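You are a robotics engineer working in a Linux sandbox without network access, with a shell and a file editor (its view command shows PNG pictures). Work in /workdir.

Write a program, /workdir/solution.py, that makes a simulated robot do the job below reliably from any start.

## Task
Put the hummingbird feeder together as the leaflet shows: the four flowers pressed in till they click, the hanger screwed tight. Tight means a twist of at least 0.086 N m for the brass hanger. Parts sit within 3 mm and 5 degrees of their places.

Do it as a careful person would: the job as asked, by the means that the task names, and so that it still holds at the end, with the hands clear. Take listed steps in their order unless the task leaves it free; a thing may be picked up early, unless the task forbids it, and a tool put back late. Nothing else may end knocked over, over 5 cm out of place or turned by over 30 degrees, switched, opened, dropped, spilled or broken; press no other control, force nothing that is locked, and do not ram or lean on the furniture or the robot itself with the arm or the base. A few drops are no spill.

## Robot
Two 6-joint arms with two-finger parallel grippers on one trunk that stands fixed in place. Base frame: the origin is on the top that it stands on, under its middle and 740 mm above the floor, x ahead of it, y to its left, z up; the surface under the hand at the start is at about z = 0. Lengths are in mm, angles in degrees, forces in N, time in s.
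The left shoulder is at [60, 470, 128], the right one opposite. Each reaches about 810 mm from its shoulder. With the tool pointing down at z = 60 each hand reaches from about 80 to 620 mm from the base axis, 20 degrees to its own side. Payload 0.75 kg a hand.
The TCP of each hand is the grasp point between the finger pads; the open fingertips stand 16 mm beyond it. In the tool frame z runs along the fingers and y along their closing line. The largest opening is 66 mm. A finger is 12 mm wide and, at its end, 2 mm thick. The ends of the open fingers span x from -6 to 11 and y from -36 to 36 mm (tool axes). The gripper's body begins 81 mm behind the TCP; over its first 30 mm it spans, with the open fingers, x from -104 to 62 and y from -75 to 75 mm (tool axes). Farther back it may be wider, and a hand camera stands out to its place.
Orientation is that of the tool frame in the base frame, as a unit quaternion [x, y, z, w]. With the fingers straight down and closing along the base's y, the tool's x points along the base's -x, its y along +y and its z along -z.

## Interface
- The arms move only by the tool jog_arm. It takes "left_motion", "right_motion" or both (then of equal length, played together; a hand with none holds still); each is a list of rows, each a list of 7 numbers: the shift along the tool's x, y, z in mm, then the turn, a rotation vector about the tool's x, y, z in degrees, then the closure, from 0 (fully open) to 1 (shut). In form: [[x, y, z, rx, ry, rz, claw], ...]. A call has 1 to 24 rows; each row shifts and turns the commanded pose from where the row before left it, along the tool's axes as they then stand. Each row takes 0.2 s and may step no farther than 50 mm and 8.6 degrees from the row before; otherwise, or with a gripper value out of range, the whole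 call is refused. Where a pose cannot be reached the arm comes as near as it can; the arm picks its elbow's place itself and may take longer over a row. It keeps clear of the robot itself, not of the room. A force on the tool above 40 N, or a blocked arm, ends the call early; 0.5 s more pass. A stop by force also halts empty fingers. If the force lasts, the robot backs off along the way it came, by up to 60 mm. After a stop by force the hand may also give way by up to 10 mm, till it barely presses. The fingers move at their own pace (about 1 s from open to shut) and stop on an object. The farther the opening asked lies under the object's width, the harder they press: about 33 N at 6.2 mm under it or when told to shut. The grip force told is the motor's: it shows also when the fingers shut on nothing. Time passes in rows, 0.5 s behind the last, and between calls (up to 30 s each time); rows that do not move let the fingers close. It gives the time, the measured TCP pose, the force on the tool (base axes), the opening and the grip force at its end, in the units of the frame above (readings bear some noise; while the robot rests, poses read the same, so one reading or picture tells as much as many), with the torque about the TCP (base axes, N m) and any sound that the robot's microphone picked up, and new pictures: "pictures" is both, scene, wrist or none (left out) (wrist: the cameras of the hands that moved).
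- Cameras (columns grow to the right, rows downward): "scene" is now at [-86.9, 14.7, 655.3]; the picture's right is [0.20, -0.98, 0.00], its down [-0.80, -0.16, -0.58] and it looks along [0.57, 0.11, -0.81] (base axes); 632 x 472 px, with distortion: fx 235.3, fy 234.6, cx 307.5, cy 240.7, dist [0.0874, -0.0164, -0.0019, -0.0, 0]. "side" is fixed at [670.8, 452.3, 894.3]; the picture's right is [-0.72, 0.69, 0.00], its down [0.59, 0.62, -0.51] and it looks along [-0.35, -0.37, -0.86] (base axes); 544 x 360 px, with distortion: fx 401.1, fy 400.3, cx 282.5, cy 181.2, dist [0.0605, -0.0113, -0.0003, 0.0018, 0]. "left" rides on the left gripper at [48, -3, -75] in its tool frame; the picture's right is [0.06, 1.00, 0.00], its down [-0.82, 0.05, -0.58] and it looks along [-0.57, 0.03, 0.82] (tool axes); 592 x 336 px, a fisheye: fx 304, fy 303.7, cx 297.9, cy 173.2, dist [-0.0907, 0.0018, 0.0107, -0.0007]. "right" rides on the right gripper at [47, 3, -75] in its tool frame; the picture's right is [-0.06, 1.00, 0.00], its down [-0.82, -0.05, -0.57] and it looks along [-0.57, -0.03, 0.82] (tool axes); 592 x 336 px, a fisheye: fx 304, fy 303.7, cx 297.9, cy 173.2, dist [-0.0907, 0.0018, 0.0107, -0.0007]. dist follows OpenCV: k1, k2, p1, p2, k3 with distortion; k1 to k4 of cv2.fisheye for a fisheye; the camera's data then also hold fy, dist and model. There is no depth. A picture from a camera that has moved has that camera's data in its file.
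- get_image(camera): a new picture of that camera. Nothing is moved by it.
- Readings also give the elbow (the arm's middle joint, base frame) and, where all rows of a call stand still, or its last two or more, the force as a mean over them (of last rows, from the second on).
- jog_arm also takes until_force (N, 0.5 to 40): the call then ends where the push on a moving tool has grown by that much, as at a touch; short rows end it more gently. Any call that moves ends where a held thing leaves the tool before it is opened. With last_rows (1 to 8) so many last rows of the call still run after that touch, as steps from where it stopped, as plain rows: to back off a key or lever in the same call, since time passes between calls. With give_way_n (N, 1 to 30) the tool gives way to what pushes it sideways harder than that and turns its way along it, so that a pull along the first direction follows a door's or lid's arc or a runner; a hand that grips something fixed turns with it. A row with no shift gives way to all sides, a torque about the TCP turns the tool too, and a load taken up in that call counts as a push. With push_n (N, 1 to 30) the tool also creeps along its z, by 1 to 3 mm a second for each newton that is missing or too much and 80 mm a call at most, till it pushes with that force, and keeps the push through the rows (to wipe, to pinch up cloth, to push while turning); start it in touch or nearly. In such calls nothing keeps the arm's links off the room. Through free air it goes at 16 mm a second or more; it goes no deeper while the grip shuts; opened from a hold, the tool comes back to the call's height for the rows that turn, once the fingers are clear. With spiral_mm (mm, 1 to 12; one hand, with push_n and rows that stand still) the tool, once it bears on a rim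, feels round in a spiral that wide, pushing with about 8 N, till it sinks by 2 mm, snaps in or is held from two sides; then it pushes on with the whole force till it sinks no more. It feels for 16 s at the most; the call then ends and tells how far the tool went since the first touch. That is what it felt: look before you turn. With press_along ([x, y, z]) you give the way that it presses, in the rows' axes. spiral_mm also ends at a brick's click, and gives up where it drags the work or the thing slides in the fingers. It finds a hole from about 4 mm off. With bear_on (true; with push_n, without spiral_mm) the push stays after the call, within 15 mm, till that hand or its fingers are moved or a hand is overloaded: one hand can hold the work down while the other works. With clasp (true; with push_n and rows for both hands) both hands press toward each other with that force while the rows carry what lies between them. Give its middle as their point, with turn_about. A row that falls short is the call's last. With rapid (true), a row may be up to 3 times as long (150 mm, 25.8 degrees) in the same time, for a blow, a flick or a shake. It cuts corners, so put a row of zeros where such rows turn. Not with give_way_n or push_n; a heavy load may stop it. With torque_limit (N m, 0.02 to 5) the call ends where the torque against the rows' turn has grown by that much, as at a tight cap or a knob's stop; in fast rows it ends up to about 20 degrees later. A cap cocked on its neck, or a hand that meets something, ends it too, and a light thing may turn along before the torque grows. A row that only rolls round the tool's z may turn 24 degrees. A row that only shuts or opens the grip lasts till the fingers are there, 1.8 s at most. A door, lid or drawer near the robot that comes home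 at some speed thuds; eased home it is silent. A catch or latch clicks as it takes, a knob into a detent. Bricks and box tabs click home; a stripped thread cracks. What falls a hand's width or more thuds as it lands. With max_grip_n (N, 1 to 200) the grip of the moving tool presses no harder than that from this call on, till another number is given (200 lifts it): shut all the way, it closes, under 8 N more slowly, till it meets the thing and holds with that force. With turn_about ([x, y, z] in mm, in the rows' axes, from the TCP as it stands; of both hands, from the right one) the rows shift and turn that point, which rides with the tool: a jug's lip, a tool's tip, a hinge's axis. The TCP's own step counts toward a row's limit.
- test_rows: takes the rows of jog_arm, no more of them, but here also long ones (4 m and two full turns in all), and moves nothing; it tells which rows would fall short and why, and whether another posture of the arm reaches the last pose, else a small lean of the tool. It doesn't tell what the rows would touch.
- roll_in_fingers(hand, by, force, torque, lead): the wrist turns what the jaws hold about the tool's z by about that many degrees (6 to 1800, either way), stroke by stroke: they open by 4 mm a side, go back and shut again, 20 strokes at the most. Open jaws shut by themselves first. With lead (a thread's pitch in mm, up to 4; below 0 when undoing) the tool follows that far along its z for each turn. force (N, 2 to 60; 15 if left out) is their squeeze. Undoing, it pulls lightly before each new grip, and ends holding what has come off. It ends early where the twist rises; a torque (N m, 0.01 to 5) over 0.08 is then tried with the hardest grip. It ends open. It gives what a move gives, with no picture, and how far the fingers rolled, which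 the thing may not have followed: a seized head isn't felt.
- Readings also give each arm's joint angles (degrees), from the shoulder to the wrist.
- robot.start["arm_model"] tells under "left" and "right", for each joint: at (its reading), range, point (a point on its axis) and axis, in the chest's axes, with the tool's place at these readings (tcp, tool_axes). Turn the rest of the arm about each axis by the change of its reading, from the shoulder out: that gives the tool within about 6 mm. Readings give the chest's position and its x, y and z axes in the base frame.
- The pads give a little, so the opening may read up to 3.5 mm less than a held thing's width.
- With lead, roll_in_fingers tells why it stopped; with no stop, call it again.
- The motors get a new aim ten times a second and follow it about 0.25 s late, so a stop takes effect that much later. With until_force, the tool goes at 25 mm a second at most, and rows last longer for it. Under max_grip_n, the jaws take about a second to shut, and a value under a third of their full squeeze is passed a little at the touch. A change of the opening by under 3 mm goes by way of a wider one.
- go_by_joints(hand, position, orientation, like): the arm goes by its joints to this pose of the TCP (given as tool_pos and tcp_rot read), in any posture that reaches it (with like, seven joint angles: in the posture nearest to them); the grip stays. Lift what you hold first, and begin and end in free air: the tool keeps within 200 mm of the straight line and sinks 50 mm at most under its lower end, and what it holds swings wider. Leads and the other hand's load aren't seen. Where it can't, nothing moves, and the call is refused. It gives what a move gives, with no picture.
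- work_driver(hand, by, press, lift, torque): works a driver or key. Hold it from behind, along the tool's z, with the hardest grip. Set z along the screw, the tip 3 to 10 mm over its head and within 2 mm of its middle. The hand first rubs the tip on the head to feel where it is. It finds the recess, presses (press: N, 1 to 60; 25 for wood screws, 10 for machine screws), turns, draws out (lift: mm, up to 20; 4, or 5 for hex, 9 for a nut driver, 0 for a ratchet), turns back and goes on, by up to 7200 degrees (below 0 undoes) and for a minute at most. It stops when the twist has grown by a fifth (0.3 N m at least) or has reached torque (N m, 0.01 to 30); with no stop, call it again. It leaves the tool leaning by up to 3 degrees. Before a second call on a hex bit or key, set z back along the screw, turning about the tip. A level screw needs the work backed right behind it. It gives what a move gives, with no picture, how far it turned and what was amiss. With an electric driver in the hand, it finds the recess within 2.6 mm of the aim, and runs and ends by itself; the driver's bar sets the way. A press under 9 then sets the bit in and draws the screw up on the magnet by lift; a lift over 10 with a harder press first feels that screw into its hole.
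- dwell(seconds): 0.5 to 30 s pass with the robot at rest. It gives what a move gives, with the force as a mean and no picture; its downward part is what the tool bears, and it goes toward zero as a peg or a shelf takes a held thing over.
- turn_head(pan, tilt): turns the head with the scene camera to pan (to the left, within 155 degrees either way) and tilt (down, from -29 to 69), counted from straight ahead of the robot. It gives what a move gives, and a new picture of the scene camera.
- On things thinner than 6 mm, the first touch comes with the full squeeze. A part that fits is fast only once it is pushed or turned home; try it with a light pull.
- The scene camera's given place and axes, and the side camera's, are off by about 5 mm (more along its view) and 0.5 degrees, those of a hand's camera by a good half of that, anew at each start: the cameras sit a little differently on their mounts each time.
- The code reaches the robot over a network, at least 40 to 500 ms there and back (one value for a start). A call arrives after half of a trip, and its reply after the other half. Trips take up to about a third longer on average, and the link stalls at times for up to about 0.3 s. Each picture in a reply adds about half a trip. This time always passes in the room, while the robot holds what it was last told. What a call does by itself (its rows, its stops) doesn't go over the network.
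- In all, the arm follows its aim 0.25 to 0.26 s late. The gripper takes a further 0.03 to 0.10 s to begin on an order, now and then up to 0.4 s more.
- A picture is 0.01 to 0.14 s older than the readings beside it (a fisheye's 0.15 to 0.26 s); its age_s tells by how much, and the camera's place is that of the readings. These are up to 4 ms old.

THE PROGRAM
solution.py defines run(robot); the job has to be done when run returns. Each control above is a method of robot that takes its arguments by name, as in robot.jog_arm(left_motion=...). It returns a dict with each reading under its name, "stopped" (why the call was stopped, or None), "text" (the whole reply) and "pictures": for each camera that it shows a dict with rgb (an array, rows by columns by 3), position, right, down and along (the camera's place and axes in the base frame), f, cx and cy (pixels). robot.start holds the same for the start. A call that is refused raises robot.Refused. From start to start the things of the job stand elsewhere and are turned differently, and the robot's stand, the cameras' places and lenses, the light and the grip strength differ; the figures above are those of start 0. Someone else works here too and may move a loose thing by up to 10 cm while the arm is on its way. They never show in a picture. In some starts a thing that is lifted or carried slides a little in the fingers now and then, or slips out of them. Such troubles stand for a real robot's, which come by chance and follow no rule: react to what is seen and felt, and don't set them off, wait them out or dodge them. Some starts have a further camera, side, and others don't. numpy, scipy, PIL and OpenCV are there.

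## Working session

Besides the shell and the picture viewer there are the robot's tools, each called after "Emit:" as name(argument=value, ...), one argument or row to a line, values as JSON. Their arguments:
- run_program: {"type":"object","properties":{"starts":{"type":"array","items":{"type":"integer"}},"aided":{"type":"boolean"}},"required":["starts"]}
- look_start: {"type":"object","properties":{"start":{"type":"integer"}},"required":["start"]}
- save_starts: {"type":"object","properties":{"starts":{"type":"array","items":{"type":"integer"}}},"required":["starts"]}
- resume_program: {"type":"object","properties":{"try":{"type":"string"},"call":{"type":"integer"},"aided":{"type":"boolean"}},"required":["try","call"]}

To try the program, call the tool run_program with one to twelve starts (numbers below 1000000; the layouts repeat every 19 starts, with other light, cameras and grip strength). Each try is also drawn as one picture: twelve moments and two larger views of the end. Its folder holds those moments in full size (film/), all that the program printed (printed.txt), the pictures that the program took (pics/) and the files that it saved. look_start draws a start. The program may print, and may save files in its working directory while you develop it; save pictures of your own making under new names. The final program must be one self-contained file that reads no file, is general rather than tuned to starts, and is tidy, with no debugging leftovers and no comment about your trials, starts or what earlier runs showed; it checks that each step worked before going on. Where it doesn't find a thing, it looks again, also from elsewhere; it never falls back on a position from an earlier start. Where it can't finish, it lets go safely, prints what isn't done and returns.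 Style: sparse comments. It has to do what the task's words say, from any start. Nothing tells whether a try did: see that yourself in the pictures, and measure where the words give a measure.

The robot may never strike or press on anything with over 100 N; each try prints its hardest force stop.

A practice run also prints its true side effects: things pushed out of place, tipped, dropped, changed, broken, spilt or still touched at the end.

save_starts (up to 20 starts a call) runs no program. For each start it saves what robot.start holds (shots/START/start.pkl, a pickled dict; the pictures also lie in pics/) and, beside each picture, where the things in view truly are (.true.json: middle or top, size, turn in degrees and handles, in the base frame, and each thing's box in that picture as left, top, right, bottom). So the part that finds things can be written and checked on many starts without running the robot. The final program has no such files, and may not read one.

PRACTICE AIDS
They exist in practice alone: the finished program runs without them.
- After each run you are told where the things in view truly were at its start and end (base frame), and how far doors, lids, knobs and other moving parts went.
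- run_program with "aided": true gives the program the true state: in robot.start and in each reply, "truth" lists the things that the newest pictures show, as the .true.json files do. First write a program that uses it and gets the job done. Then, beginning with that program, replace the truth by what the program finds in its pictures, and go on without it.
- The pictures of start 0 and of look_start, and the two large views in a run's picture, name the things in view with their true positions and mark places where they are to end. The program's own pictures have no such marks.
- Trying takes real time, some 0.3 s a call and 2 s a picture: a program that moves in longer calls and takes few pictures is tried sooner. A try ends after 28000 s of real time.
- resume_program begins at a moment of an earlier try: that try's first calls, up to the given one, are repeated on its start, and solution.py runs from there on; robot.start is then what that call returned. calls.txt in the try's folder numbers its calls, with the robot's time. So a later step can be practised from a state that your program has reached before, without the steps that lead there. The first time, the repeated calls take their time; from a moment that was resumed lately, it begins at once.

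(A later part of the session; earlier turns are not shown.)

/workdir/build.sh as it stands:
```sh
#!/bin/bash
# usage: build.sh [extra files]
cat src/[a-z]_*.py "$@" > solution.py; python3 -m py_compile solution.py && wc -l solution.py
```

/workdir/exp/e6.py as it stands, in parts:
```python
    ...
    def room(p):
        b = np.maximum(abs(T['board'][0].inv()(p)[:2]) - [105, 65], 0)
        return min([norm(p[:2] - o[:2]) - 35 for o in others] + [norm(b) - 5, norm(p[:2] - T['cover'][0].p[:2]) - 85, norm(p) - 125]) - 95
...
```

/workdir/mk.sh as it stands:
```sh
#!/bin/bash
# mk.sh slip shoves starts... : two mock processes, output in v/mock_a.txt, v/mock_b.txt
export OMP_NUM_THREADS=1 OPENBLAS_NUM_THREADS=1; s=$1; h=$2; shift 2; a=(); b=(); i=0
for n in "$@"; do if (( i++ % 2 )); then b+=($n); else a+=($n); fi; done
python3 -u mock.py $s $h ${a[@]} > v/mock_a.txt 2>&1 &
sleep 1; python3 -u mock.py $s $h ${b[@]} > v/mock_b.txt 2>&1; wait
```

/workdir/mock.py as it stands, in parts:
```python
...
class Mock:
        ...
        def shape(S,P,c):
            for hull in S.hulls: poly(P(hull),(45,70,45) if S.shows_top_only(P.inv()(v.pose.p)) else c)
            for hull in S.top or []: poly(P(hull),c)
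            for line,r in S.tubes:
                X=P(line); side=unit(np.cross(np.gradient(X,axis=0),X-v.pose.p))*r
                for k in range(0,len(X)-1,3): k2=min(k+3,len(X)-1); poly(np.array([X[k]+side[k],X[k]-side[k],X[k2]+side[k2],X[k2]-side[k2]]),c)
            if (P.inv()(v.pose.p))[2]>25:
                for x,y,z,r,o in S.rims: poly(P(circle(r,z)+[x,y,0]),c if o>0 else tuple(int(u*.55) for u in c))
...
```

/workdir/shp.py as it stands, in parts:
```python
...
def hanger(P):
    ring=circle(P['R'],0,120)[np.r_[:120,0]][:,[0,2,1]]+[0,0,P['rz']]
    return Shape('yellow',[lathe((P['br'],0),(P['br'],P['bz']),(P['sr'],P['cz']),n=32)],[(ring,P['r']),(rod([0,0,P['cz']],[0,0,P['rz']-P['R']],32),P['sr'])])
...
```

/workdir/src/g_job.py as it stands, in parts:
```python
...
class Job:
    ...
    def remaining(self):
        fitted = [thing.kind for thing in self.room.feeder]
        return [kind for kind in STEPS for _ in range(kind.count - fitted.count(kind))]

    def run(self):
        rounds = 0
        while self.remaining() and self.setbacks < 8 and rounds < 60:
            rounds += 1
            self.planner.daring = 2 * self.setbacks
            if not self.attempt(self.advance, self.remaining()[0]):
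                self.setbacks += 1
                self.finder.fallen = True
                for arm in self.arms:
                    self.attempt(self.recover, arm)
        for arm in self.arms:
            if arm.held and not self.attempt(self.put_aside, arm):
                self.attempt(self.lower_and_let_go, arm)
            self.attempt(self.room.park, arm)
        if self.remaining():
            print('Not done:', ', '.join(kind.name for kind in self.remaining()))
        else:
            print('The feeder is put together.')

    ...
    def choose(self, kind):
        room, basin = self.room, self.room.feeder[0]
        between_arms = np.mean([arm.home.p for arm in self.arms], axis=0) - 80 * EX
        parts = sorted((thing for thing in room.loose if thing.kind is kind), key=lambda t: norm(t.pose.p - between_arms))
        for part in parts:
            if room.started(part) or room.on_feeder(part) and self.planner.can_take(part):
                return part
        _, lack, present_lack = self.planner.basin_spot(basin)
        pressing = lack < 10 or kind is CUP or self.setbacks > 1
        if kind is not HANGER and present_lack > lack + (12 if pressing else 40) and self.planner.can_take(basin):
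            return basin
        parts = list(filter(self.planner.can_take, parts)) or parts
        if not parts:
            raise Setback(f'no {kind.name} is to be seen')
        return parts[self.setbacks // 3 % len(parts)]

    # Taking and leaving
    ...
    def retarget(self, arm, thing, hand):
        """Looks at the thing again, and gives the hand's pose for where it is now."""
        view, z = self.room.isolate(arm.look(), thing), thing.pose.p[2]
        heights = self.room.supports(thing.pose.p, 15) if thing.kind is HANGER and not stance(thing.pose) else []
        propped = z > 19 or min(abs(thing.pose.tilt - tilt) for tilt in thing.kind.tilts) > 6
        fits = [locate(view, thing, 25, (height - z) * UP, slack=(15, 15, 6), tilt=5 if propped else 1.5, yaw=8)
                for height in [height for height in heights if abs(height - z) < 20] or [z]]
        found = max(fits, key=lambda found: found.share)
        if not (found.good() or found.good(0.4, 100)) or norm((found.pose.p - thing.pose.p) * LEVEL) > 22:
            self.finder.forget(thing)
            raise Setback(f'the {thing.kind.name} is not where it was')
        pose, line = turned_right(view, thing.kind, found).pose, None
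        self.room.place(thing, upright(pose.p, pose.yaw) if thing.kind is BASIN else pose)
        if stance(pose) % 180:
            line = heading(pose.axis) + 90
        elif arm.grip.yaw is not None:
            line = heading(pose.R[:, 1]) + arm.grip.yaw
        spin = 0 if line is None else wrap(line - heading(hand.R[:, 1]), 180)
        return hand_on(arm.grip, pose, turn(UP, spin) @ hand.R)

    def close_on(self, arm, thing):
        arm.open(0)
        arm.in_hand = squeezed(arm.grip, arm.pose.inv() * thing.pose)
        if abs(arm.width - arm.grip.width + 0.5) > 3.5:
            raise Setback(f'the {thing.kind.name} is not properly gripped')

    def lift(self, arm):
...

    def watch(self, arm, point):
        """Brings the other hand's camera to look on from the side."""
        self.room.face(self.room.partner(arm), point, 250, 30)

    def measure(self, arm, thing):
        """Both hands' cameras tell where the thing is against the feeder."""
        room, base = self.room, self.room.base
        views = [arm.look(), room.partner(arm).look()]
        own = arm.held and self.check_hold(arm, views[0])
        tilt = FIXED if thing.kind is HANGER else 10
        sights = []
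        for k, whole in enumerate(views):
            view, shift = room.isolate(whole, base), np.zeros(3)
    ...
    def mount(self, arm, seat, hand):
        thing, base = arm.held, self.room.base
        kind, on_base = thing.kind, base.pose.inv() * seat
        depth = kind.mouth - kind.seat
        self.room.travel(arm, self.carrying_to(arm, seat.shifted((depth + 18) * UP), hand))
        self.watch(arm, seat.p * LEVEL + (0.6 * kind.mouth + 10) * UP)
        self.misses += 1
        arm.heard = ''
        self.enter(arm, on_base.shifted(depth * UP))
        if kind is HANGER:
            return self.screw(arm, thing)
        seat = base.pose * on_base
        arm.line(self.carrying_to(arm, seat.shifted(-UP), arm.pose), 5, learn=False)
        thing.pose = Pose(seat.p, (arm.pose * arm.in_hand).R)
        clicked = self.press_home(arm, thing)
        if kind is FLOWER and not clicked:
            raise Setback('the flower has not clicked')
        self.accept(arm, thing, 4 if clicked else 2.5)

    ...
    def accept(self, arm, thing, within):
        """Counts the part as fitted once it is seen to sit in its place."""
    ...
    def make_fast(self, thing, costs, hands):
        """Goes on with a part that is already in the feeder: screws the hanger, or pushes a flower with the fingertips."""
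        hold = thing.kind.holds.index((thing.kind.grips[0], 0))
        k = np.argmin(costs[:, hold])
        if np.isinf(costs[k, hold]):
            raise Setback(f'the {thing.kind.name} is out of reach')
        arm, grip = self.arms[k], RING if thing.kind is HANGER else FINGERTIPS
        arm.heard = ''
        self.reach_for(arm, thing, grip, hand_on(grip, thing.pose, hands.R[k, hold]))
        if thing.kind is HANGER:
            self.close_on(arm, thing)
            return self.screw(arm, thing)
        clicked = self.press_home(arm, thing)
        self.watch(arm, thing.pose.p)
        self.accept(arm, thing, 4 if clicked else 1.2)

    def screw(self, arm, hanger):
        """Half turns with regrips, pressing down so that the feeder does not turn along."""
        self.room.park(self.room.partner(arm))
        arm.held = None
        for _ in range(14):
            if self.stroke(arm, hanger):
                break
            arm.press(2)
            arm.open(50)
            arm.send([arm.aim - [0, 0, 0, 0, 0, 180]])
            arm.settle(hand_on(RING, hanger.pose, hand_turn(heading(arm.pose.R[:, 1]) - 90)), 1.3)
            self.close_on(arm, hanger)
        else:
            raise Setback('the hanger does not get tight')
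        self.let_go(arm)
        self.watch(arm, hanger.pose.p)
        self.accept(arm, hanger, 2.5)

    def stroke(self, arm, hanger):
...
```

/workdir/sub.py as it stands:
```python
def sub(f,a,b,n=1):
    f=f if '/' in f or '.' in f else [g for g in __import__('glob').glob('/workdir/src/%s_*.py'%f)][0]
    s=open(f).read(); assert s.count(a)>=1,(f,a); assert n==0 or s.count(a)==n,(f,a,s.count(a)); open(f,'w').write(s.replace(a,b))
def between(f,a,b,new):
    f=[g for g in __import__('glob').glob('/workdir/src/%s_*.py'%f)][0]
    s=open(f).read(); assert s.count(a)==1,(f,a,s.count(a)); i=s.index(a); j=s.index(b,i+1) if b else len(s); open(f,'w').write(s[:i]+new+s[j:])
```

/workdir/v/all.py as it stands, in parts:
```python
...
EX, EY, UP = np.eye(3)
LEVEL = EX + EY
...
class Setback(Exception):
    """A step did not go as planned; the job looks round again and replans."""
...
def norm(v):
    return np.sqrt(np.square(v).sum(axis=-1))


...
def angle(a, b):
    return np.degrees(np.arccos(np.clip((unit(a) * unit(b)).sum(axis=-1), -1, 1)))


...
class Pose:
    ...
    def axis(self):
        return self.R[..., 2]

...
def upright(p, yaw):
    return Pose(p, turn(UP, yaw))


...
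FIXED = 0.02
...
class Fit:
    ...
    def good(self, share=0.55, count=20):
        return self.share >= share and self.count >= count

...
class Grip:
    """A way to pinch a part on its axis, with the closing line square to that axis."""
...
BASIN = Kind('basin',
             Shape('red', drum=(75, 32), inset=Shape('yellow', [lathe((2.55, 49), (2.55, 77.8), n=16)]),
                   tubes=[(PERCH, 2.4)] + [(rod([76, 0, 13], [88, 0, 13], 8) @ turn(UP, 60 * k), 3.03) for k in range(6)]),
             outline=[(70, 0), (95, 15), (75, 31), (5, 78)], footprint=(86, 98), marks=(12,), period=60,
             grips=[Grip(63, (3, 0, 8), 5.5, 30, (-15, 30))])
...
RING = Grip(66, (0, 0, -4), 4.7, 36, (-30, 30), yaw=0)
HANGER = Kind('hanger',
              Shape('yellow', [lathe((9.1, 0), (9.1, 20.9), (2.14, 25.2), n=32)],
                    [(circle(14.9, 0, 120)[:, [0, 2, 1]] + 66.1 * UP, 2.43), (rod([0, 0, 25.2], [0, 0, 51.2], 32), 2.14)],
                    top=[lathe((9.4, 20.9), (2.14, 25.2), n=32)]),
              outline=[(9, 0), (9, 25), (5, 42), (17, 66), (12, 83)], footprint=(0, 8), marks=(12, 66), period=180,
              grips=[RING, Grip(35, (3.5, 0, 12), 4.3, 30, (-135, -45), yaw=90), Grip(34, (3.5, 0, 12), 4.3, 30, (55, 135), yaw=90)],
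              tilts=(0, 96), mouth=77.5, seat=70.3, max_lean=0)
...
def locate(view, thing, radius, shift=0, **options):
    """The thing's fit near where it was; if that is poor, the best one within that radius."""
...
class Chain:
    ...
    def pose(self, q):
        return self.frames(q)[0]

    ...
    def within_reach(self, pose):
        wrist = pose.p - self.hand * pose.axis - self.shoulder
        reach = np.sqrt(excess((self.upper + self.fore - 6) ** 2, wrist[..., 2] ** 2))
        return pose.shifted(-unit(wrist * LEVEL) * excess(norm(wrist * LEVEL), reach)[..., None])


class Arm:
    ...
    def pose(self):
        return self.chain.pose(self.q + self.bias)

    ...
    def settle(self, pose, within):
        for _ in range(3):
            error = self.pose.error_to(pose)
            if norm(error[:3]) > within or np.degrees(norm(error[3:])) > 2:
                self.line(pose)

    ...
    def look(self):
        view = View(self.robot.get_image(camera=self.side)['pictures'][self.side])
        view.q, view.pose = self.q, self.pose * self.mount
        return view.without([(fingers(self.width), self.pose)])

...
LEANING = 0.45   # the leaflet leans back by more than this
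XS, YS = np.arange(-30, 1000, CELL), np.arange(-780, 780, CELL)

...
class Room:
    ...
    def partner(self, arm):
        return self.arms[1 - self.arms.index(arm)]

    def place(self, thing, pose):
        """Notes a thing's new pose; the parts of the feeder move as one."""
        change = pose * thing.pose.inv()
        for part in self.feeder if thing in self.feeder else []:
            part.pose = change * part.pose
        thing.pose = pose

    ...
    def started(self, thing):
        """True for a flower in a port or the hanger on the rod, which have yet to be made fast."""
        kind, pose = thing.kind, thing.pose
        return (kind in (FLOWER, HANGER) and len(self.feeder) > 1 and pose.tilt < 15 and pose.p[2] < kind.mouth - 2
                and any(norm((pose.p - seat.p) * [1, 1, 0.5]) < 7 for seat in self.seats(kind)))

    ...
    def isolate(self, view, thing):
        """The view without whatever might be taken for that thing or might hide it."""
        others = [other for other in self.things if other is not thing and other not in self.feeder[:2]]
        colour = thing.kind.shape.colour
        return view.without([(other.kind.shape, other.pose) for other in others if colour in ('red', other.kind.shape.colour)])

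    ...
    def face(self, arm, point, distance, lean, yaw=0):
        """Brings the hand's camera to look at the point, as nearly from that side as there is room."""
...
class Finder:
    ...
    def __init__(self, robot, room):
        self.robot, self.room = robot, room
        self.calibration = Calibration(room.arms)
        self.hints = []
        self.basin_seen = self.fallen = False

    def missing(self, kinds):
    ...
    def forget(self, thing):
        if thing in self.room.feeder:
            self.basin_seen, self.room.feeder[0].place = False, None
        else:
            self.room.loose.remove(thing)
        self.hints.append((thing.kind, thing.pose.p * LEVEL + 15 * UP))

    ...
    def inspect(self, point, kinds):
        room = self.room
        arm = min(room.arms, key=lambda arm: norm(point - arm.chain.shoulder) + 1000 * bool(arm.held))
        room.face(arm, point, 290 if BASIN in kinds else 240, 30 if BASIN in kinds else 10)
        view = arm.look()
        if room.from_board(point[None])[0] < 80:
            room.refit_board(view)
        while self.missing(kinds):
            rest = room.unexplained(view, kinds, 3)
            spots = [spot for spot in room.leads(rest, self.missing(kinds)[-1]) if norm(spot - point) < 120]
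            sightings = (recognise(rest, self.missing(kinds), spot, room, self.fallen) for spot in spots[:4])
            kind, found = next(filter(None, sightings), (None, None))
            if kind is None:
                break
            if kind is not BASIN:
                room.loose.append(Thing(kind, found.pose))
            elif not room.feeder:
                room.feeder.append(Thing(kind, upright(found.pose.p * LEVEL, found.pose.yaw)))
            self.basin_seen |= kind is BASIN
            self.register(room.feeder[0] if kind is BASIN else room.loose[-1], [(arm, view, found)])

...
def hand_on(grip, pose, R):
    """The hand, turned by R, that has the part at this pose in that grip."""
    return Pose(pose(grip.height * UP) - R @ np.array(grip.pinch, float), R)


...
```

View /workdir/v/s.png

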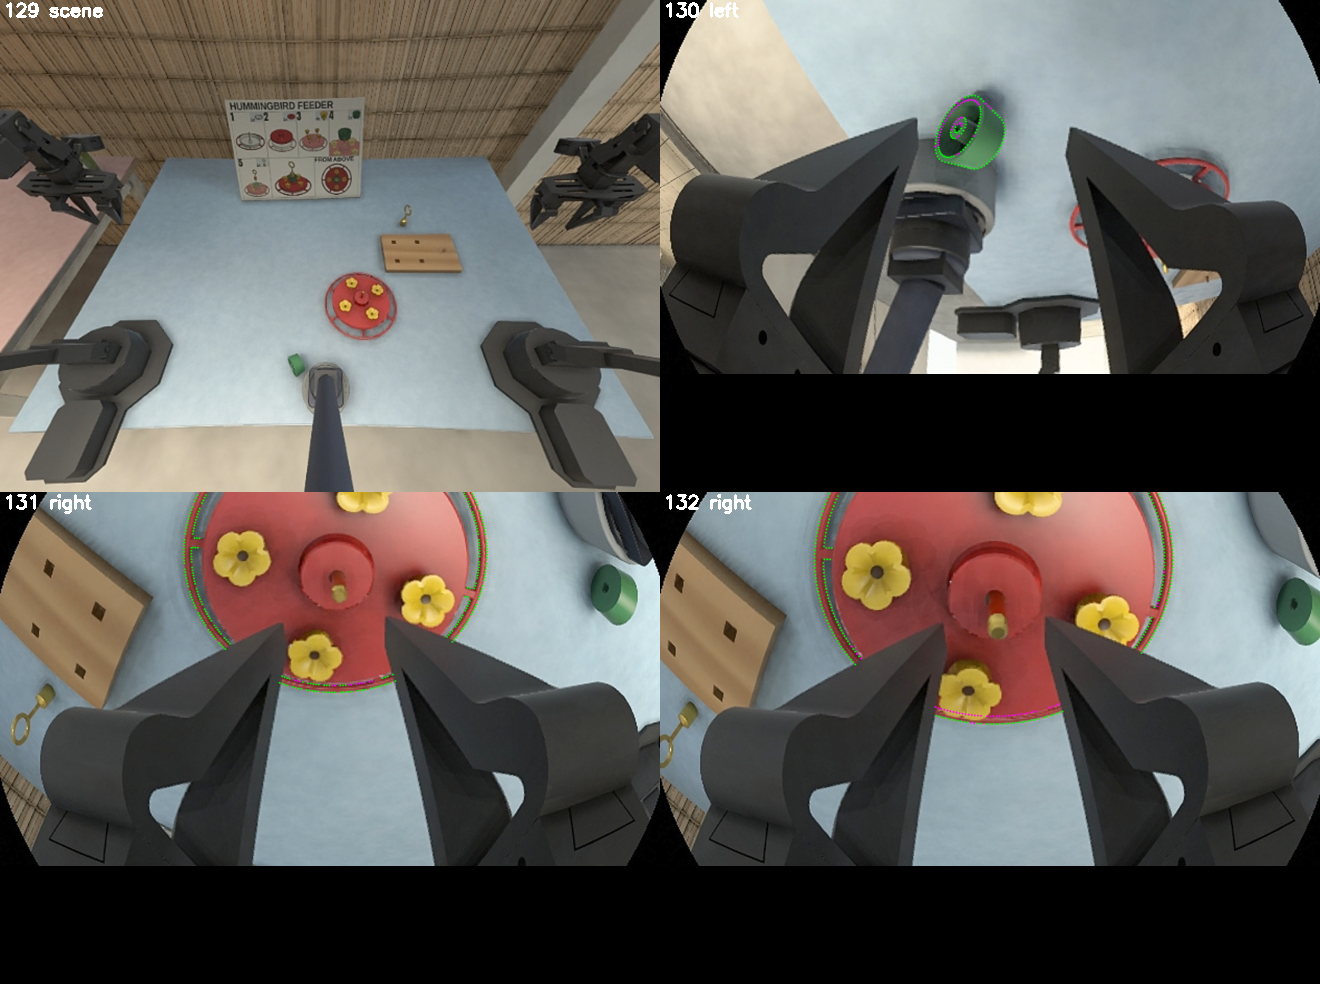

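```bash
cd /workdir; cat > e1.py <<'EOF'
from sub import *
sub('c',"Grip(35, (3.5, 0, 12), 4.3, 30, (-135, -45), yaw=90), Grip(34, (3.5, 0, 12), 4.3, 30, (55, 135), yaw=90)","Grip(35, (3.5, 0, 12), 4.3, 20, (-135, -45), yaw=90), Grip(34, (3.5, 0, 12), 4.3, 20, (55, 135), yaw=90)")
sub('e',"""        self.hints = []
        self.basin_seen = self.fallen = False
""","""        self.hints, self.viewpoint = [], VIEWPOINTS[0]
        self.basin_seen = self.fallen = False
""")
sub('e',"XS, YS = np.arange(-30","VIEWPOINTS = ((10, 0), (35, 0), (25, 40), (25, -40))   # lean and yaw of a hand that looks for a part\nXS, YS = np.arange(-30")
sub('e',"self.hints.append((thing.kind, thing.pose.p * LEVEL + 15 * UP))","self.hints.append((thing.kind, thing.pose(thing.shape.middle)))")
sub('e',"""        room.face(arm, point, 290 if BASIN in kinds else 240, 30 if BASIN in kinds else 10)
        view = arm.look()
""","""        lean, yaw = self.viewpoint
        room.face(arm, point, *((290, 30) if BASIN in kinds else (240, lean)), yaw)
        view = arm.look()
""")
sub('e',"if norm(spot - point) < 120]","if angle(spot - view.pose.p, point - view.pose.p) < 26]")
sub('g',"""        while self.remaining() and self.setbacks < 8 and rounds < 60:
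            rounds += 1
            self.planner.daring = 2 * self.setbacks
""","""        while self.remaining() and self.setbacks < 12 and rounds < 70:
            rounds += 1
            self.planner.daring = min(3 * self.setbacks, 15)
            self.finder.viewpoint = VIEWPOINTS[max(self.setbacks - 1, 0) % len(VIEWPOINTS)]
""")
sub('g',"""        parts = list(filter(self.planner.can_take, parts)) or parts
        if not parts:
            raise Setback(f'no {kind.name} is to be seen')
        return parts[self.setbacks // 3 % len(parts)]
""","""        within_reach = list(filter(self.planner.can_take, parts))
        if not within_reach:
            for part in parts:
                self.finder.forget(part)
            raise Setback(f'no {kind.name} is ' + ('within reach' if parts else 'to be seen'))
        return within_reach[self.setbacks // 3 % len(within_reach)]
""")
sub('g',"""        view, z = self.room.isolate(arm.look(), thing), thing.pose.p[2]
""","""        if thing.kind is HANGER and self.room.started(thing):
            self.follow_feeder(arm, thing)
            return hand_on(RING, thing.pose, hand.R)
        view, z = self.room.isolate(arm.look(), thing), thing.pose.p[2]
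""")
sub('g',"""> 3.5:
            raise Setback(f'the {thing.kind.name} is not properly gripped')""","""> 3.5:
            self.finder.forget(thing)
            raise Setback(f'the {thing.kind.name} is not properly gripped')""")
between('g',"    def watch(self","    def measure(self",'''    def watch(self, point, *arms):
        """Brings these hands' cameras to look on from the side."""
        for arm in arms:
            self.room.face(arm, point, 250, 30)

''')
sub('g',"self.watch(arm, seat.p * LEVEL + (0.6 * kind.mouth + 10) * UP)","self.watch(seat.p * LEVEL + (0.6 * kind.mouth + 10) * UP, self.room.partner(arm))")
sub('g',"self.watch(arm, thing.pose.p)","self.watch(thing.pose.p, self.room.partner(arm))")
sub('g',"""            arm.settle(hand_on(RING, hanger.pose,""","""            self.follow_feeder(arm, hanger)
            arm.settle(hand_on(RING, hanger.pose,""")
sub('g',"""        self.watch(arm, hanger.pose.p)
        self.accept(arm, hanger, 2.5)
""","""        self.follow_feeder(arm, hanger)
        self.watch(hanger.pose.p, arm, self.room.partner(arm))
        self.accept(arm, hanger, 2.5)

    def follow_feeder(self, arm, hanger):
        \"\"\"The feeder may slide while the hanger is turned; the hanger stays on its axis.\"\"\"
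        base = self.room.base
        found = locate(self.room.isolate(arm.look(), base), base, 25, slack=(8, 8, 2), tilt=1, spin=FIXED)
        if found.good(0.5, 80):
            self.room.place(base, upright([*found.pose.p[:2], base.pose.p[2]], base.pose.yaw))
            hanger.pose = upright([*found.pose.p[:2], hanger.pose.p[2]], hanger.pose.yaw)
""")
EOF
python3 e1.py; cat sub.py; grep -n "between" src/g_job.py; sed -n '/def watch/,/def measure/p' src/g_job.py; ./build.sh; time ./mk.sh 0.02 1 13 4 6 16; tail -n 30 v/mock_a.txt v/mock_b.txt
```

```text
def sub(f,a,b,n=1):
    f=f if '/' in f or '.' in f else [g for g in __import__('glob').glob('/workdir/src/%s_*.py'%f)][0]
    s=open(f).read(); assert s.count(a)>=1,(f,a); assert n==0 or s.count(a)==n,(f,a,s.count(a)); open(f,'w').write(s.replace(a,b))
def between(f,a,b,new):
    f=[g for g in __import__('glob').glob('/workdir/src/%s_*.py'%f)][0]
    s=open(f).read(); assert s.count(a)==1,(f,a,s.count(a)); i=s.index(a); j=s.index(b,i+1) if b else len(s); open(f,'w').write(s[:i]+new+s[j:])
108:        between_arms = np.mean([arm.home.p for arm in self.arms], axis=0) - 80 * EX
109:        parts = sorted((thing for thing in room.loose if thing.kind is kind), key=lambda t: norm(t.pose.p - between_arms))
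    def watch(self, point, *arms):
        """Brings these hands' cameras to look on from the side."""
        for arm in arms:
            self.room.face(arm, point, 250, 30)

    def measure(self, arm, thing):
1767 solution.py
==> v/mock_a.txt <==
== start 6
   grasp right basin [-0.47  0.23  0.7 ] lean 0 world 0 q [ 49.  34.  70.  -3.  74. -14.]
   put basin tilt 0 low 0.1 [224.47   8.94   0.  ]
   grasp left cover [-0.5  -0.81  0.43] lean 0 world 0 q [-47.  26.  91.   0.  61.  -0.]
   SLIDE
   SLIDE
Fitted the cover, 0.2 mm from its place.
   grasp right flower [-0.74  0.06  1.68] lean 0 world 0 q [ 66.  12. 114.  -3.  51. -27.]
   SLIDE
Fitted the flower, 0.1 mm from its place.
   grasp right flower [-0.04  0.32  1.06] lean 0 world 0 q [ 55.   8. 120.  -3.  49. -43.]
   SLIP OUT flower
Setback: the right arm stopped: the held thing left the tool
   grasp left flower [-0.37 -0.5   0.58] lean -0 world 0 q [-67.  38.  64.   0.  77. -81.]
Fitted the flower, 0.1 mm from its place.
   grasp right flower [-1.36  0.12  1.27] lean 0 world 0 q [ 27.  20. 103.  -3.  56.  12.]
Fitted the flower, 0.2 mm from its place.
   grasp right flower [-1.25  0.24  0.74] lean 0 world 0 q [15. 23. 97. -3. 58. 45.]
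Fitted the flower, 0.2 mm from its place.
   grasp left ant guard cup [-1.61  0.01  1.07] lean -0 world 0 q [-73.   3. 129.   0.  47.  -2.]
   SLIP OUT ant guard cup
Setback: the left arm stopped: the held thing left the tool
   grasp left ant guard cup [-0.93  0.32  1.  ] lean 0 world 0 q [-78.   4. 128.   0.  47.  -6.]
   SLIDE
Fitted the ant guard cup, 0.1 mm from its place.
   SHOVE basin
   grasp right hanger [-1.07  0.74  0.62] lean -0 world 0 q [ 50. -16. 140.  -3.  53.  65.]
Fitted the hanger, 0.4 mm from its place.
The feeder is put together.
== end 6 on 8 turned 1632 clock 703 calls 307 pics 148 real 37 bias err 0.4

==> v/mock_b.txt <==
   TOUCH 212 left cover -13.1 [203.62  53.52  35.27] None
Setback: the flower does not sit right
   TOUCH 223 left flower -3.9 [205.65  40.09  61.15] None
   TOUCH 225 left flower -8.2 [205.18  46.92  44.73] None
   TOUCH 225 left cover -7.9 [205.5   49.51  40.23] None
Setback: the flower does not sit right
   TOUCH 235 right flower -2.9 [202.44  41.53  62.12] None
   TOUCH 238 right cover -15.6 [198.22  31.41  32.94] None
   TOUCH 240 right cover -16.7 [196.01  27.19  32.  ] None
   TOUCH 240 right flower -11.7 [196.25  27.85  39.49] None
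Setback: the flower does not sit right
   TOUCH 248 right flower -3.3 [204.01  40.83  61.79] None
   TOUCH 250 right flower -13.9 [202.42  37.83  49.27] None
   TOUCH 251 right cover -17.5 [198.84  29.99  30.94] None
Setback: the flower does not sit right
   TOUCH 261 left flower -2.9 [206.4   38.58  62.19] None
   TOUCH 264 left cover -9.3 [204.73  51.01  38.88] None
   TOUCH 265 left cover -13.1 [204.82  52.3   35.07] None
   TOUCH 266 left flower -4.8 [204.42  52.48  47.86] None
Setback: the flower does not sit right
   TOUCH 274 left flower -2.9 [206.73  38.17  62.16] None
   TOUCH 275 left flower -5.0 [205.76  39.57  60.07] None
   TOUCH 277 left cover -10.4 [204.65  52.69  37.83] None
Setback: the flower does not sit right
   TOUCH 288 left flower -3.2 [205.05  40.31  61.87] None
   TOUCH 290 left flower -9.3 [204.13  50.6   43.35] None
   TOUCH 290 left cover -9.7 [203.41  54.04  38.68] None
Setback: the flower does not sit right
Not done: flower, ant guard cup, hanger
== end 16 on 5 turned 0 clock 754 calls 296 pics 163 real 38 bias err 0.45
real	1m47.523s
user	3m0.497s
sys	0m3.176s
```

```bash
cd /workdir; grep -n "== \|Setback\|Not done\|SLIP\|SHOVE" v/mock_a.txt v/mock_b.txt | cut -c1-150 | head -70; sed -n '/== start 16/,$p' v/mock_b.txt | head -40; sed -n 90,175p mock.py
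```

```text
v/mock_a.txt:1:== start 13
v/mock_a.txt:6:   SHOVE flower
v/mock_a.txt:19:   SLIP OUT flower
v/mock_a.txt:20:Setback: the right arm stopped: the held thing left the tool
v/mock_a.txt:24:   SLIP OUT flower
v/mock_a.txt:25:Setback: the right arm stopped: the held thing left the tool
v/mock_a.txt:27:Setback: no clear way for the right arm
v/mock_a.txt:28:   SLIP OUT flower
v/mock_a.txt:29:Setback: the right arm stopped: the held thing left the tool
v/mock_a.txt:37:   SLIP OUT hanger
v/mock_a.txt:38:Setback: the right arm stopped: the held thing left the tool
v/mock_a.txt:39:Setback: no hanger is within reach
v/mock_a.txt:40:Setback: no hanger is within reach
v/mock_a.txt:41:Setback: no hanger is within reach
v/mock_a.txt:47:Setback: the hanger is not where it was
v/mock_a.txt:48:Setback: the hanger is not where it was
v/mock_a.txt:49:Setback: the hanger is not where it was
v/mock_a.txt:50:Setback: the hanger is not where it was
v/mock_a.txt:51:Setback: the hanger is not where it was
v/mock_a.txt:52:Setback: the hanger is not where it was
v/mock_a.txt:53:Setback: the hanger is not where it was
v/mock_a.txt:54:Setback: the hanger is not where it was
v/mock_a.txt:55:Not done: hanger
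v/mock_a.txt:56:== end 13 on 7 turned 0 clock 884 calls 346 pics 191 real 70 bias err 0.66
v/mock_a.txt:57:== start 6
v/mock_a.txt:68:   SLIP OUT flower
v/mock_a.txt:69:Setback: the right arm stopped: the held thing left the tool
v/mock_a.txt:77:   SLIP OUT ant guard cup
v/mock_a.txt:78:Setback: the left arm stopped: the held thing left the tool
v/mock_a.txt:82:   SHOVE basin
v/mock_a.txt:86:== end 6 on 8 turned 1632 clock 703 calls 307 pics 148 real 37 bias err 0.4
v/mock_b.txt:1:== start 4
v/mock_b.txt:7:   SHOVE basin
v/mock_b.txt:23:   SLIP OUT ant guard cup
v/mock_b.txt:24:Setback: the left arm stopped: the held thing left the tool
v/mock_b.txt:35:== end 4 on 8 turned 1637 clock 739 calls 331 pics 151 real 39 bias err 0.42
v/mock_b.txt:36:== start 16
v/mock_b.txt:37:Setback: the views of the basin do not agree
v/mock_b.txt:50:   SLIP OUT flower
v/mock_b.txt:51:Setback: the right arm stopped: the held thing left the tool
v/mock_b.txt:56:Setback: the flower does not sit right
v/mock_b.txt:61:Setback: the flower does not sit right
v/mock_b.txt:65:Setback: the flower does not sit right
v/mock_b.txt:70:Setback: the flower does not sit right
v/mock_b.txt:74:Setback: the flower does not sit right
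v/mock_b.txt:78:Setback: the flower does not sit right
v/mock_b.txt:83:Setback: the flower does not sit right
v/mock_b.txt:87:Setback: the flower does not sit right
v/mock_b.txt:92:Setback: the flower does not sit right
v/mock_b.txt:96:Setback: the flower does not sit right
v/mock_b.txt:100:Setback: the flower does not sit right
v/mock_b.txt:101:Not done: flower, ant guard cup, hanger
v/mock_b.txt:102:== end 16 on 5 turned 0 clock 754 calls 296 pics 163 real 38 bias err 0.45
== start 16
Setback: the views of the basin do not agree
   grasp left basin [-1.18  0.25 -0.02] lean 0 world 0 q [-64.  30.  75.  -3.  70.  27.]
   put basin tilt 0 low 0.1 [229.53  -1.78   0.  ]
   grasp left cover [-0.92 -0.49  0.91] lean 0 world 0 q [-33.  13. 112.  -2.  51. -28.]
Fitted the cover, 0.6 mm from its place.
   grasp right flower [-1.08  0.84  1.11] lean 0 world 0 q [ 82.  15. 109.  -1.  55.  20.]
Fitted the flower, 0.1 mm from its place.
   grasp right flower [-0.79  0.07  1.67] lean 5 world 5 q [ 38.  49.  50.   3.  78. -66.]
Fitted the flower, 0.3 mm from its place.
   grasp right flower [-1.47 -0.05  0.97] lean 0 world 0 q [ 14.   7. 121.  -1.  51.  14.]
Fitted the flower, 0.2 mm from its place.
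   grasp right flower [-1.54 -0.3   0.61] lean 0 world 0 q [19. 32. 80. -1. 66.  1.]
   SLIDE
   SLIP OUT flower
Setback: the right arm stopped: the held thing left the tool
   TOUCH 147 right flower -8.3 [204.69  41.55  57.41] None
   TOUCH 157 right flower -2.1 [203.13  41.45  62.93] None
   TOUCH 160 right flower -13.7 [199.09  33.79  36.64] None
   TOUCH 160 right cover -17.7 [198.65  33.08  30.83] None
Setback: the flower does not sit right
   TOUCH 170 left flower -2.3 [205.58  37.14  62.74] None
   TOUCH 173 left cover -11.5 [204.43  52.01  36.66] None
   TOUCH 175 left cover -10.3 [204.54  54.07  37.85] None
   TOUCH 175 left flower -5.9 [204.41  52.82  45.31] None
Setback: the flower does not sit right
   TOUCH 183 right flower -2.0 [205.71  42.12  63.  ] None
   TOUCH 185 right flower -12.2 [203.55  38.46  51.19] None
   TOUCH 186 right cover -16.5 [200.76  33.32  31.84] None
Setback: the flower does not sit right
   TOUCH 196 left flower -2.4 [208.05  39.05  62.61] None
   TOUCH 199 left cover -15.2 [206.57  55.57  33.15] None
   TOUCH 200 left cover -15.2 [206.57  55.57  33.15] None
   TOUCH 201 left flower -7.6 [206.36  54.51  45.54] None
Setback: the flower does not sit right
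   TOUCH 209 left flower -2.2 [204.58  37.55  62.85] None
   TOUCH 210 left flower -4.3 [205.57  39.65  60.68] None
   TOUCH 212 left cover -13.1 [203.62  53.52  35.27] None
Setback: the flower does not sit right
   TOUCH 223 left flower -3.9 [205.65  40.09  61.15] None
                s.turned=max(0,s.turned-wrap(t.pose.yaw-old.yaw)); a.twist=.08+np.clip((s.turned-1600)*.0085,0,.25)
                if s.turned>100 and t not in s.on: s.on.append(t)
        o=hand_balls(a.width); s.room.loose=[u for u in s.things if u is not t and not (t is s.basin and u in s.on) and not (norm(u.pose(u.kind.grips[0].height*UP)-a.pose.p)<45 and a.opening>0 and u.kind in (HANGER,BASIN,COVER,CUP))]
        if t and not (m is not None and (d<14 or inside)): o=np.vstack([o,balls(a.in_hand(lathe(*t.kind.outline,n=16)),-1)])
        g=np.r_[s.room.gaps(a.pose,o),s.room.gap_to_partner(a,a.pose,o)]; names=['table','leaflet','board','pole']+['base']*4+[u.kind.name for u in s.room.loose]+['partner']
        if g.min()<-2 and (names[np.argmin(g)],s.calls//5) not in s.bad: s.bad.add((names[np.argmin(g)],s.calls//5)); print('   TOUCH',s.calls,a.side,names[np.argmin(g)],g.min().round(1),a.pose.p,t and t.kind.name)
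        return heard
    def drop(s,a,tumble=False):
        a.play=np.clip(a.aim-a.chain.sag(a.aim)*1.1-a.q,-a.chain.band(a.aim)*1.15,a.chain.band(a.aim)*1.15); t,a.held=a.held,None; k=t.kind; m,d=s.mouth(t); P=t.pose
        if m is not None and d<2 and P.p[2]<k.mouth-1:
            t.pose=upright(m+(P.p[2] if k is HANGER else k.seat+(2 if k is FLOWER and t not in s.on else 0))*UP,P.yaw)
            if k in (COVER,CUP) and t not in s.on: s.on.append(t)
            return
        c=P(k.shape.middle)*LEVEL; tilt=0 if P.tilt<10 or len(k.tilts)==1 else 180 if P.tilt>125 and 180 in k.tilts else k.tilts[1]
        if tumble and len(k.tilts)>1: tilt=s.rng.choice(k.tilts); c=c+s.rng.normal(size=3)*LEVEL*20
        else: print('   put',k.name,'tilt %.0f low %.1f'%(P.tilt,P(k.shape.points)[:,2].min()),c)
        z=16 if s.room.from_board(c[None])[0]<0 else 32 if len(s.on)>1 and k is not BASIN and norm(c-s.basin.pose.p)<75 else 0
        s.put(t,k.resting(c+z*UP,tilt,(s.rng.random()*360 if tumble else heading(P.axis)) if tilt%180 else P.yaw-90))
    def jog_arm(s,left_motion=None,right_motion=None):
        a=s.A['left' if left_motion else 'right']; rows=np.array(left_motion or right_motion); heard=None; json.dumps(left_motion or right_motion)
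        assert 1<=len(rows)<=24 and (norm(rows[:,:3])<=50).all() and ((norm(rows[:,3:6])<=8.6)|((abs(rows[:,:5]).max(1)==0)&(abs(rows[:,5])<=24))).all() and 0<=rows[0,6]<=1,rows
        s.clock+=.8+.2*len(rows)
        for r in rows:
            o=66*(1-r[6])
            if o==0 and a.opening>0:
                a.width=0
                for t in s.things:
                    for g in t.kind.grips:
                        e=a.pose.inv()(t.pose(g.height*UP))-g.pinch; ax=(a.pose.inv()*t.pose).axis; lean=np.degrees(np.arctan2(-ax[0],-ax[2]))
                        if not a.held and abs(e[0])<4.5 and abs(e[1])<8 and abs(e[2])<4 and min(abs(wrap(lean-l)) for gg,l in t.kind.holds if gg is g)<8:
                            a.held=t; a.width=g.width; a.in_hand=(a.pose.inv()*t.pose).shifted(-e*EY)
                            if not (t.kind is HANGER and s.turned): print('   grasp',a.side,t.kind.name,e,'lean %.0f world %.0f'%(lean,angle(a.pose.axis,-UP)),'q',a.q.round())
            elif o>0:
                if a.held: s.drop(a)
                a.width=o
            a.opening=o; a.cmd=a.cmd*Pose(r[:3],exp(np.radians(r[3:6]))); aim=a.chain.joints(a.cmd,a.aim[5])
            if not ((aim>a.chain.low-[0,0,2.9,0,0,0])&(aim<a.chain.high)).all(): a.cmd=a.chain.pose(a.aim); print('   LIMIT',aim); return s.reply(text='out of reach')
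            heard=s.step(a,aim) or heard
            if a.held and a.held not in s.on[1:] and a.force==0 and r[:6].any() and s.rng.random()<s.slip:
                if s.rng.random()<.4: print('   SLIP OUT',a.held.kind.name); s.drop(a,True); a.width=0; return s.reply(stopped='the held thing left the tool')
                print('   SLIDE'); P=Pose([3,0,8]); a.in_hand=P*Pose(s.rng.normal(size=3)*[1.5,0,1.5],turn(EY,s.rng.normal()*6))*P.inv()*a.in_hand
            if s.shove and not a.held:
                for t in s.things:
                    if t not in s.on[1:] and 70<norm(t.pose.p-a.pose.p)<150 and s.rng.random()<.01:
                        for _ in range(30):
                            d=turn(UP,s.rng.random()*360)@EX*70; s.room.loose=[u for u in s.things if u is not t and not (t is s.basin and u in s.on)]
                            if s.room.gaps(Pose(t.pose.p*LEVEL+d),balls(-200*UP,t.kind.radius))[1:].min()>10 and t.pose.p[2]<10: print('   SHOVE',t.kind.name); s.put(t,t.pose.shifted(d)); s.shove-=1; break
        return s.reply(heard=heard)
if __name__=='__main__':
    import dev; exec(open('exp/logger.py').read(),dev.__dict__)
    slip,shove=float(sys.argv[1]),int(sys.argv[2])
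    for n in map(int,sys.argv[3:]):
        t0=time.time(); print('== start',n); m=Mock(n,slip,shove); os.makedirs('v/m%d'%n,exist_ok=True); J=dev.run(m,open('v/m%d/notes.txt'%n,'w')); dev.LOG[0].save('v/m%d/log.pkl'%n)
        print('== end',n,'on',len(m.on),'turned %.0f'%m.turned,'clock %.0f calls %d pics %d real %.0f'%(m.clock,m.calls,m.npics,time.time()-t0),'bias err',max(abs(a.bias-m.A[a.side].bias).max() for a in J.arms).round(2),flush=True)
```

```bash
cd /workdir; grep -n "left the tool" v/m16/notes.txt | head -2; sed -n '/left the tool/,$p' v/m16/notes.txt | grep -v "line ->\|travel ->\|open ->" | cut -c1-200 | head -36; echo; sed -n '/within reach/,$p' v/m13/notes.txt | grep "SETB\|register\|locate\|reach_for\|close_on\|set_down" | cut -c1-170 | head -44
```

```text
422:[244 371s p105]     SETBACK the right arm stopped: the held thing left the tool
[244 371s p105]     SETBACK the right arm stopped: the held thing left the tool
[244 371s p105] recover left
[244 371s p105] recover right
[244 371s p105]  let_go right
[245 373s p105]   press -> right 2 <205.6 41.1 53.2 y-90 t175.4> F [0 0 0] 
[247 376s p105] advance flower
[247 376s p105]  survey flower
[251 387s p106]  make_fast flower<206.4 38.9 28.8 y120 t0.8> .. <2 poses>
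[251 387s p106]   reach_for right flower<206.4 38.9 28.8 y120 t0.8> grip23 <204.6 42.4 67.8 y-60 t180.0>
[253 392s p107]    locate -> p107 flower fit<206.7 38.7 25.0 y120 t0.2> 1.00/72
[255 395s p108]    locate -> p108 flower fit<206.7 38.7 24.1 y120 t0.5> 1.00/70
[257 399s p108]   press -> right 9 <203.2 41.3 58.8 y-60 t179.4> F [0 0 0] 
[258 400s p108]   press -> right 12 <202.7 38.9 51.0 y-60 t178.4> F [0 0 0] 
[259 402s p108]   press -> right 15 <201.0 35.1 39.3 y-60 t176.9> F [0 0 0] 
[260 403s p108]   press -> right 18 <198.3 29.3 22.9 y-60 t174.7> F [0 0 0] 
[260 403s p108]   let_go right
[263 411s p108]   accept right flower<206.7 38.7 24.1 y120 t0.5> 1.20
[265 411s p110]     locate -> p109 cover fit<230.4 -2.6 17.8 y-60 t0.3> 0.99/312
[265 411s p110]     locate -> p109 flower fit<206.7 38.5 24.1 y120 t0.6> 1.00/56
[265 411s p110]     locate -> p110 cover fit<230.6 -2.5 20.4 y-58 t0.7> 0.90/191
[265 411s p110]     locate -> p110 flower fit<204.8 41.5 26.9 y121 t0.9> 1.00/45
[265 411s p110]    measure -> flower<206.5 38.9 25.0 y120 t0.3> cover<230.4 -2.5 19.6 y-60 t0.0> rel <-47.8 -0.1 5.4 y-180 t0.3>  
[265 411s p110]    SETBACK the flower does not sit right
[265 411s p110] recover left
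[265 411s p110] recover right
[265 411s p110] advance flower
[265 411s p110]  survey flower
[268 421s p111]  make_fast flower<206.5 38.9 25.0 y120 t0.3> .. <2 poses>
[268 421s p111]   reach_for left flower<206.5 38.9 25.0 y120 t0.3> grip23 <206.6 35.2 64.0 y90 t180.0>
[270 426s p112]    locate -> p112 flower fit<206.6 40.2 24.9 y120 t0.1> 1.00/68
[272 428s p113]    locate -> p113 flower fit<206.9 40.4 24.3 y120 t0.2> 1.00/68
[274 432s p113]   press -> left 9 <206.9 36.9 60.7 y90 t179.8> F [0 0 0] 
[275 434s p113]   press -> left 12 <207.0 41.1 53.3 y90 t178.5> F [0 0 0] 
[276 435s p113]   press -> left 15 <206.2 46.7 43.6 y90 t176.6> F [0 0 0] 
[277 437s p113]   press -> left 18 <206.1 53.0 30.8 y90 t174.8> F [0 0 0] 
[277 437s p113]   let_go left

[369 596s p141]  SETBACK no hanger is within reach
[373 603s p143]    register -> hanger<287.0 -125.3 13.1 y164 t96.0> 
[373 603s p143]  SETBACK no hanger is within reach
[377 611s p145]    register -> hanger<287.8 -124.9 13.2 y164 t96.1> 
[377 611s p145]  SETBACK no hanger is within reach
[381 620s p147]    register -> hanger<287.4 -124.4 14.1 y164 t96.5> 
[381 620s p147]  reach_for right hanger<287.4 -124.4 14.1 y164 t96.5> grip34 <298.0 -88.4 22.2 y-106 t178.5>
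[383 623s p148]   locate -> p148 hanger fit<288.7 -123.5 11.4 y164 t96.5> 1.00/161
[385 626s p149]   locate -> p149 hanger fit<288.6 -123.9 11.0 y164 t96.1> 0.99/190
[387 628s p150]   locate -> p150 hanger fit<288.5 -124.2 10.7 y164 t96.0> 1.00/231
[387 628s p150]  close_on right hanger<288.5 -124.2 10.7 y164 t96.0>
[390 631s p151]  set_down right <190.0 -260.3 11.2 y180 t96.0> <190.0 -222.8 19.6 y-90 t179.0>
[401 652s p154]    register -> hanger<192.4 -259.9 13.8 y179 t97.1> 
[401 652s p154]  reach_for left hanger<192.4 -259.9 13.8 y179 t97.1> grip35 <193.1 -218.7 20.3 y89 t132.9>
[405 662s p155]   locate -> p155 hanger fit<189.2 -258.9 6.5 y-180 t96.3> 0.99/157
[407 665s p156]   locate -> p156 hanger fit<189.1 -257.7 6.5 y-180 t96.3> 0.96/198
[409 667s p157]   locate -> p157 hanger fit<189.1 -257.7 6.5 y-180 t96.3> 0.00/0
[409 667s p157]   SETBACK the hanger is not where it was
[416 681s p159]    register -> hanger<191.2 -260.8 13.8 y180 t96.7> 
[416 681s p159]  reach_for left hanger<191.2 -260.8 13.8 y180 t96.7> grip35 <191.3 -219.7 20.5 y90 t133.3>
[420 691s p160]   locate -> p160 hanger fit<189.3 -259.0 6.3 y-180 t96.2> 0.99/155
[422 694s p161]   locate -> p161 hanger fit<189.2 -257.9 6.3 y-180 t96.2> 1.00/208
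[424 696s p162]   locate -> p162 hanger fit<189.2 -257.9 6.3 y-180 t96.2> 0.00/0
[424 696s p162]   SETBACK the hanger is not where it was
[431 712s p164]    register -> hanger<190.1 -260.7 13.8 y-180 t95.7> 
[431 712s p164]  reach_for left hanger<190.1 -260.7 13.8 y-180 t95.7> grip35 <189.8 -218.8 20.6 y90 t129.3>
[435 724s p165]   locate -> p165 hanger fit<190.9 -248.3 13.7 y-177 t95.5> 0.39/59
[435 724s p165]   SETBACK the hanger is not where it was
[441 738s p167]    register -> hanger<190.8 -261.0 13.9 y-179 t96.3> 
[441 738s p167]  reach_for left hanger<190.8 -261.0 13.9 y-179 t96.3> grip35 <190.4 -220.0 20.9 y91 t133.7>
[445 750s p168]   locate -> p168 hanger fit<189.2 -259.1 6.4 y-180 t96.3> 0.99/158
[447 753s p169]   locate -> p169 hanger fit<189.3 -257.8 6.4 y-180 t96.3> 0.98/205
[449 755s p170]   locate -> p170 hanger fit<189.3 -257.8 6.4 y-180 t96.3> 0.00/0
[449 755s p170]   SETBACK the hanger is not where it was
[456 770s p172]    register -> hanger<192.5 -260.0 13.8 y179 t97.2> 
[456 770s p172]  reach_for left hanger<192.5 -260.0 13.8 y179 t97.2> grip35 <193.1 -218.9 20.1 y89 t132.8>
[460 780s p173]   locate -> p173 hanger fit<189.2 -259.0 6.5 y-180 t96.4> 0.99/166
[462 783s p174]   locate -> p174 hanger fit<189.2 -257.9 6.5 y-180 t96.4> 1.00/206
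[464 785s p175]   locate -> p175 hanger fit<189.2 -257.9 6.5 y-180 t96.4> 0.00/0
[464 785s p175]   SETBACK the hanger is not where it was
[471 800s p177]    register -> hanger<191.3 -260.7 13.8 y-180 t96.7> 
[471 800s p177]  reach_for left hanger<191.3 -260.7 13.8 y-180 t96.7> grip35 <191.4 -219.6 20.5 y90 t133.3>
[475 810s p178]   locate -> p178 hanger fit<189.3 -259.1 6.3 y-180 t96.3> 0.99/153
[477 812s p179]   locate -> p179 hanger fit<189.1 -257.9 6.3 y-180 t96.3> 1.00/205
```

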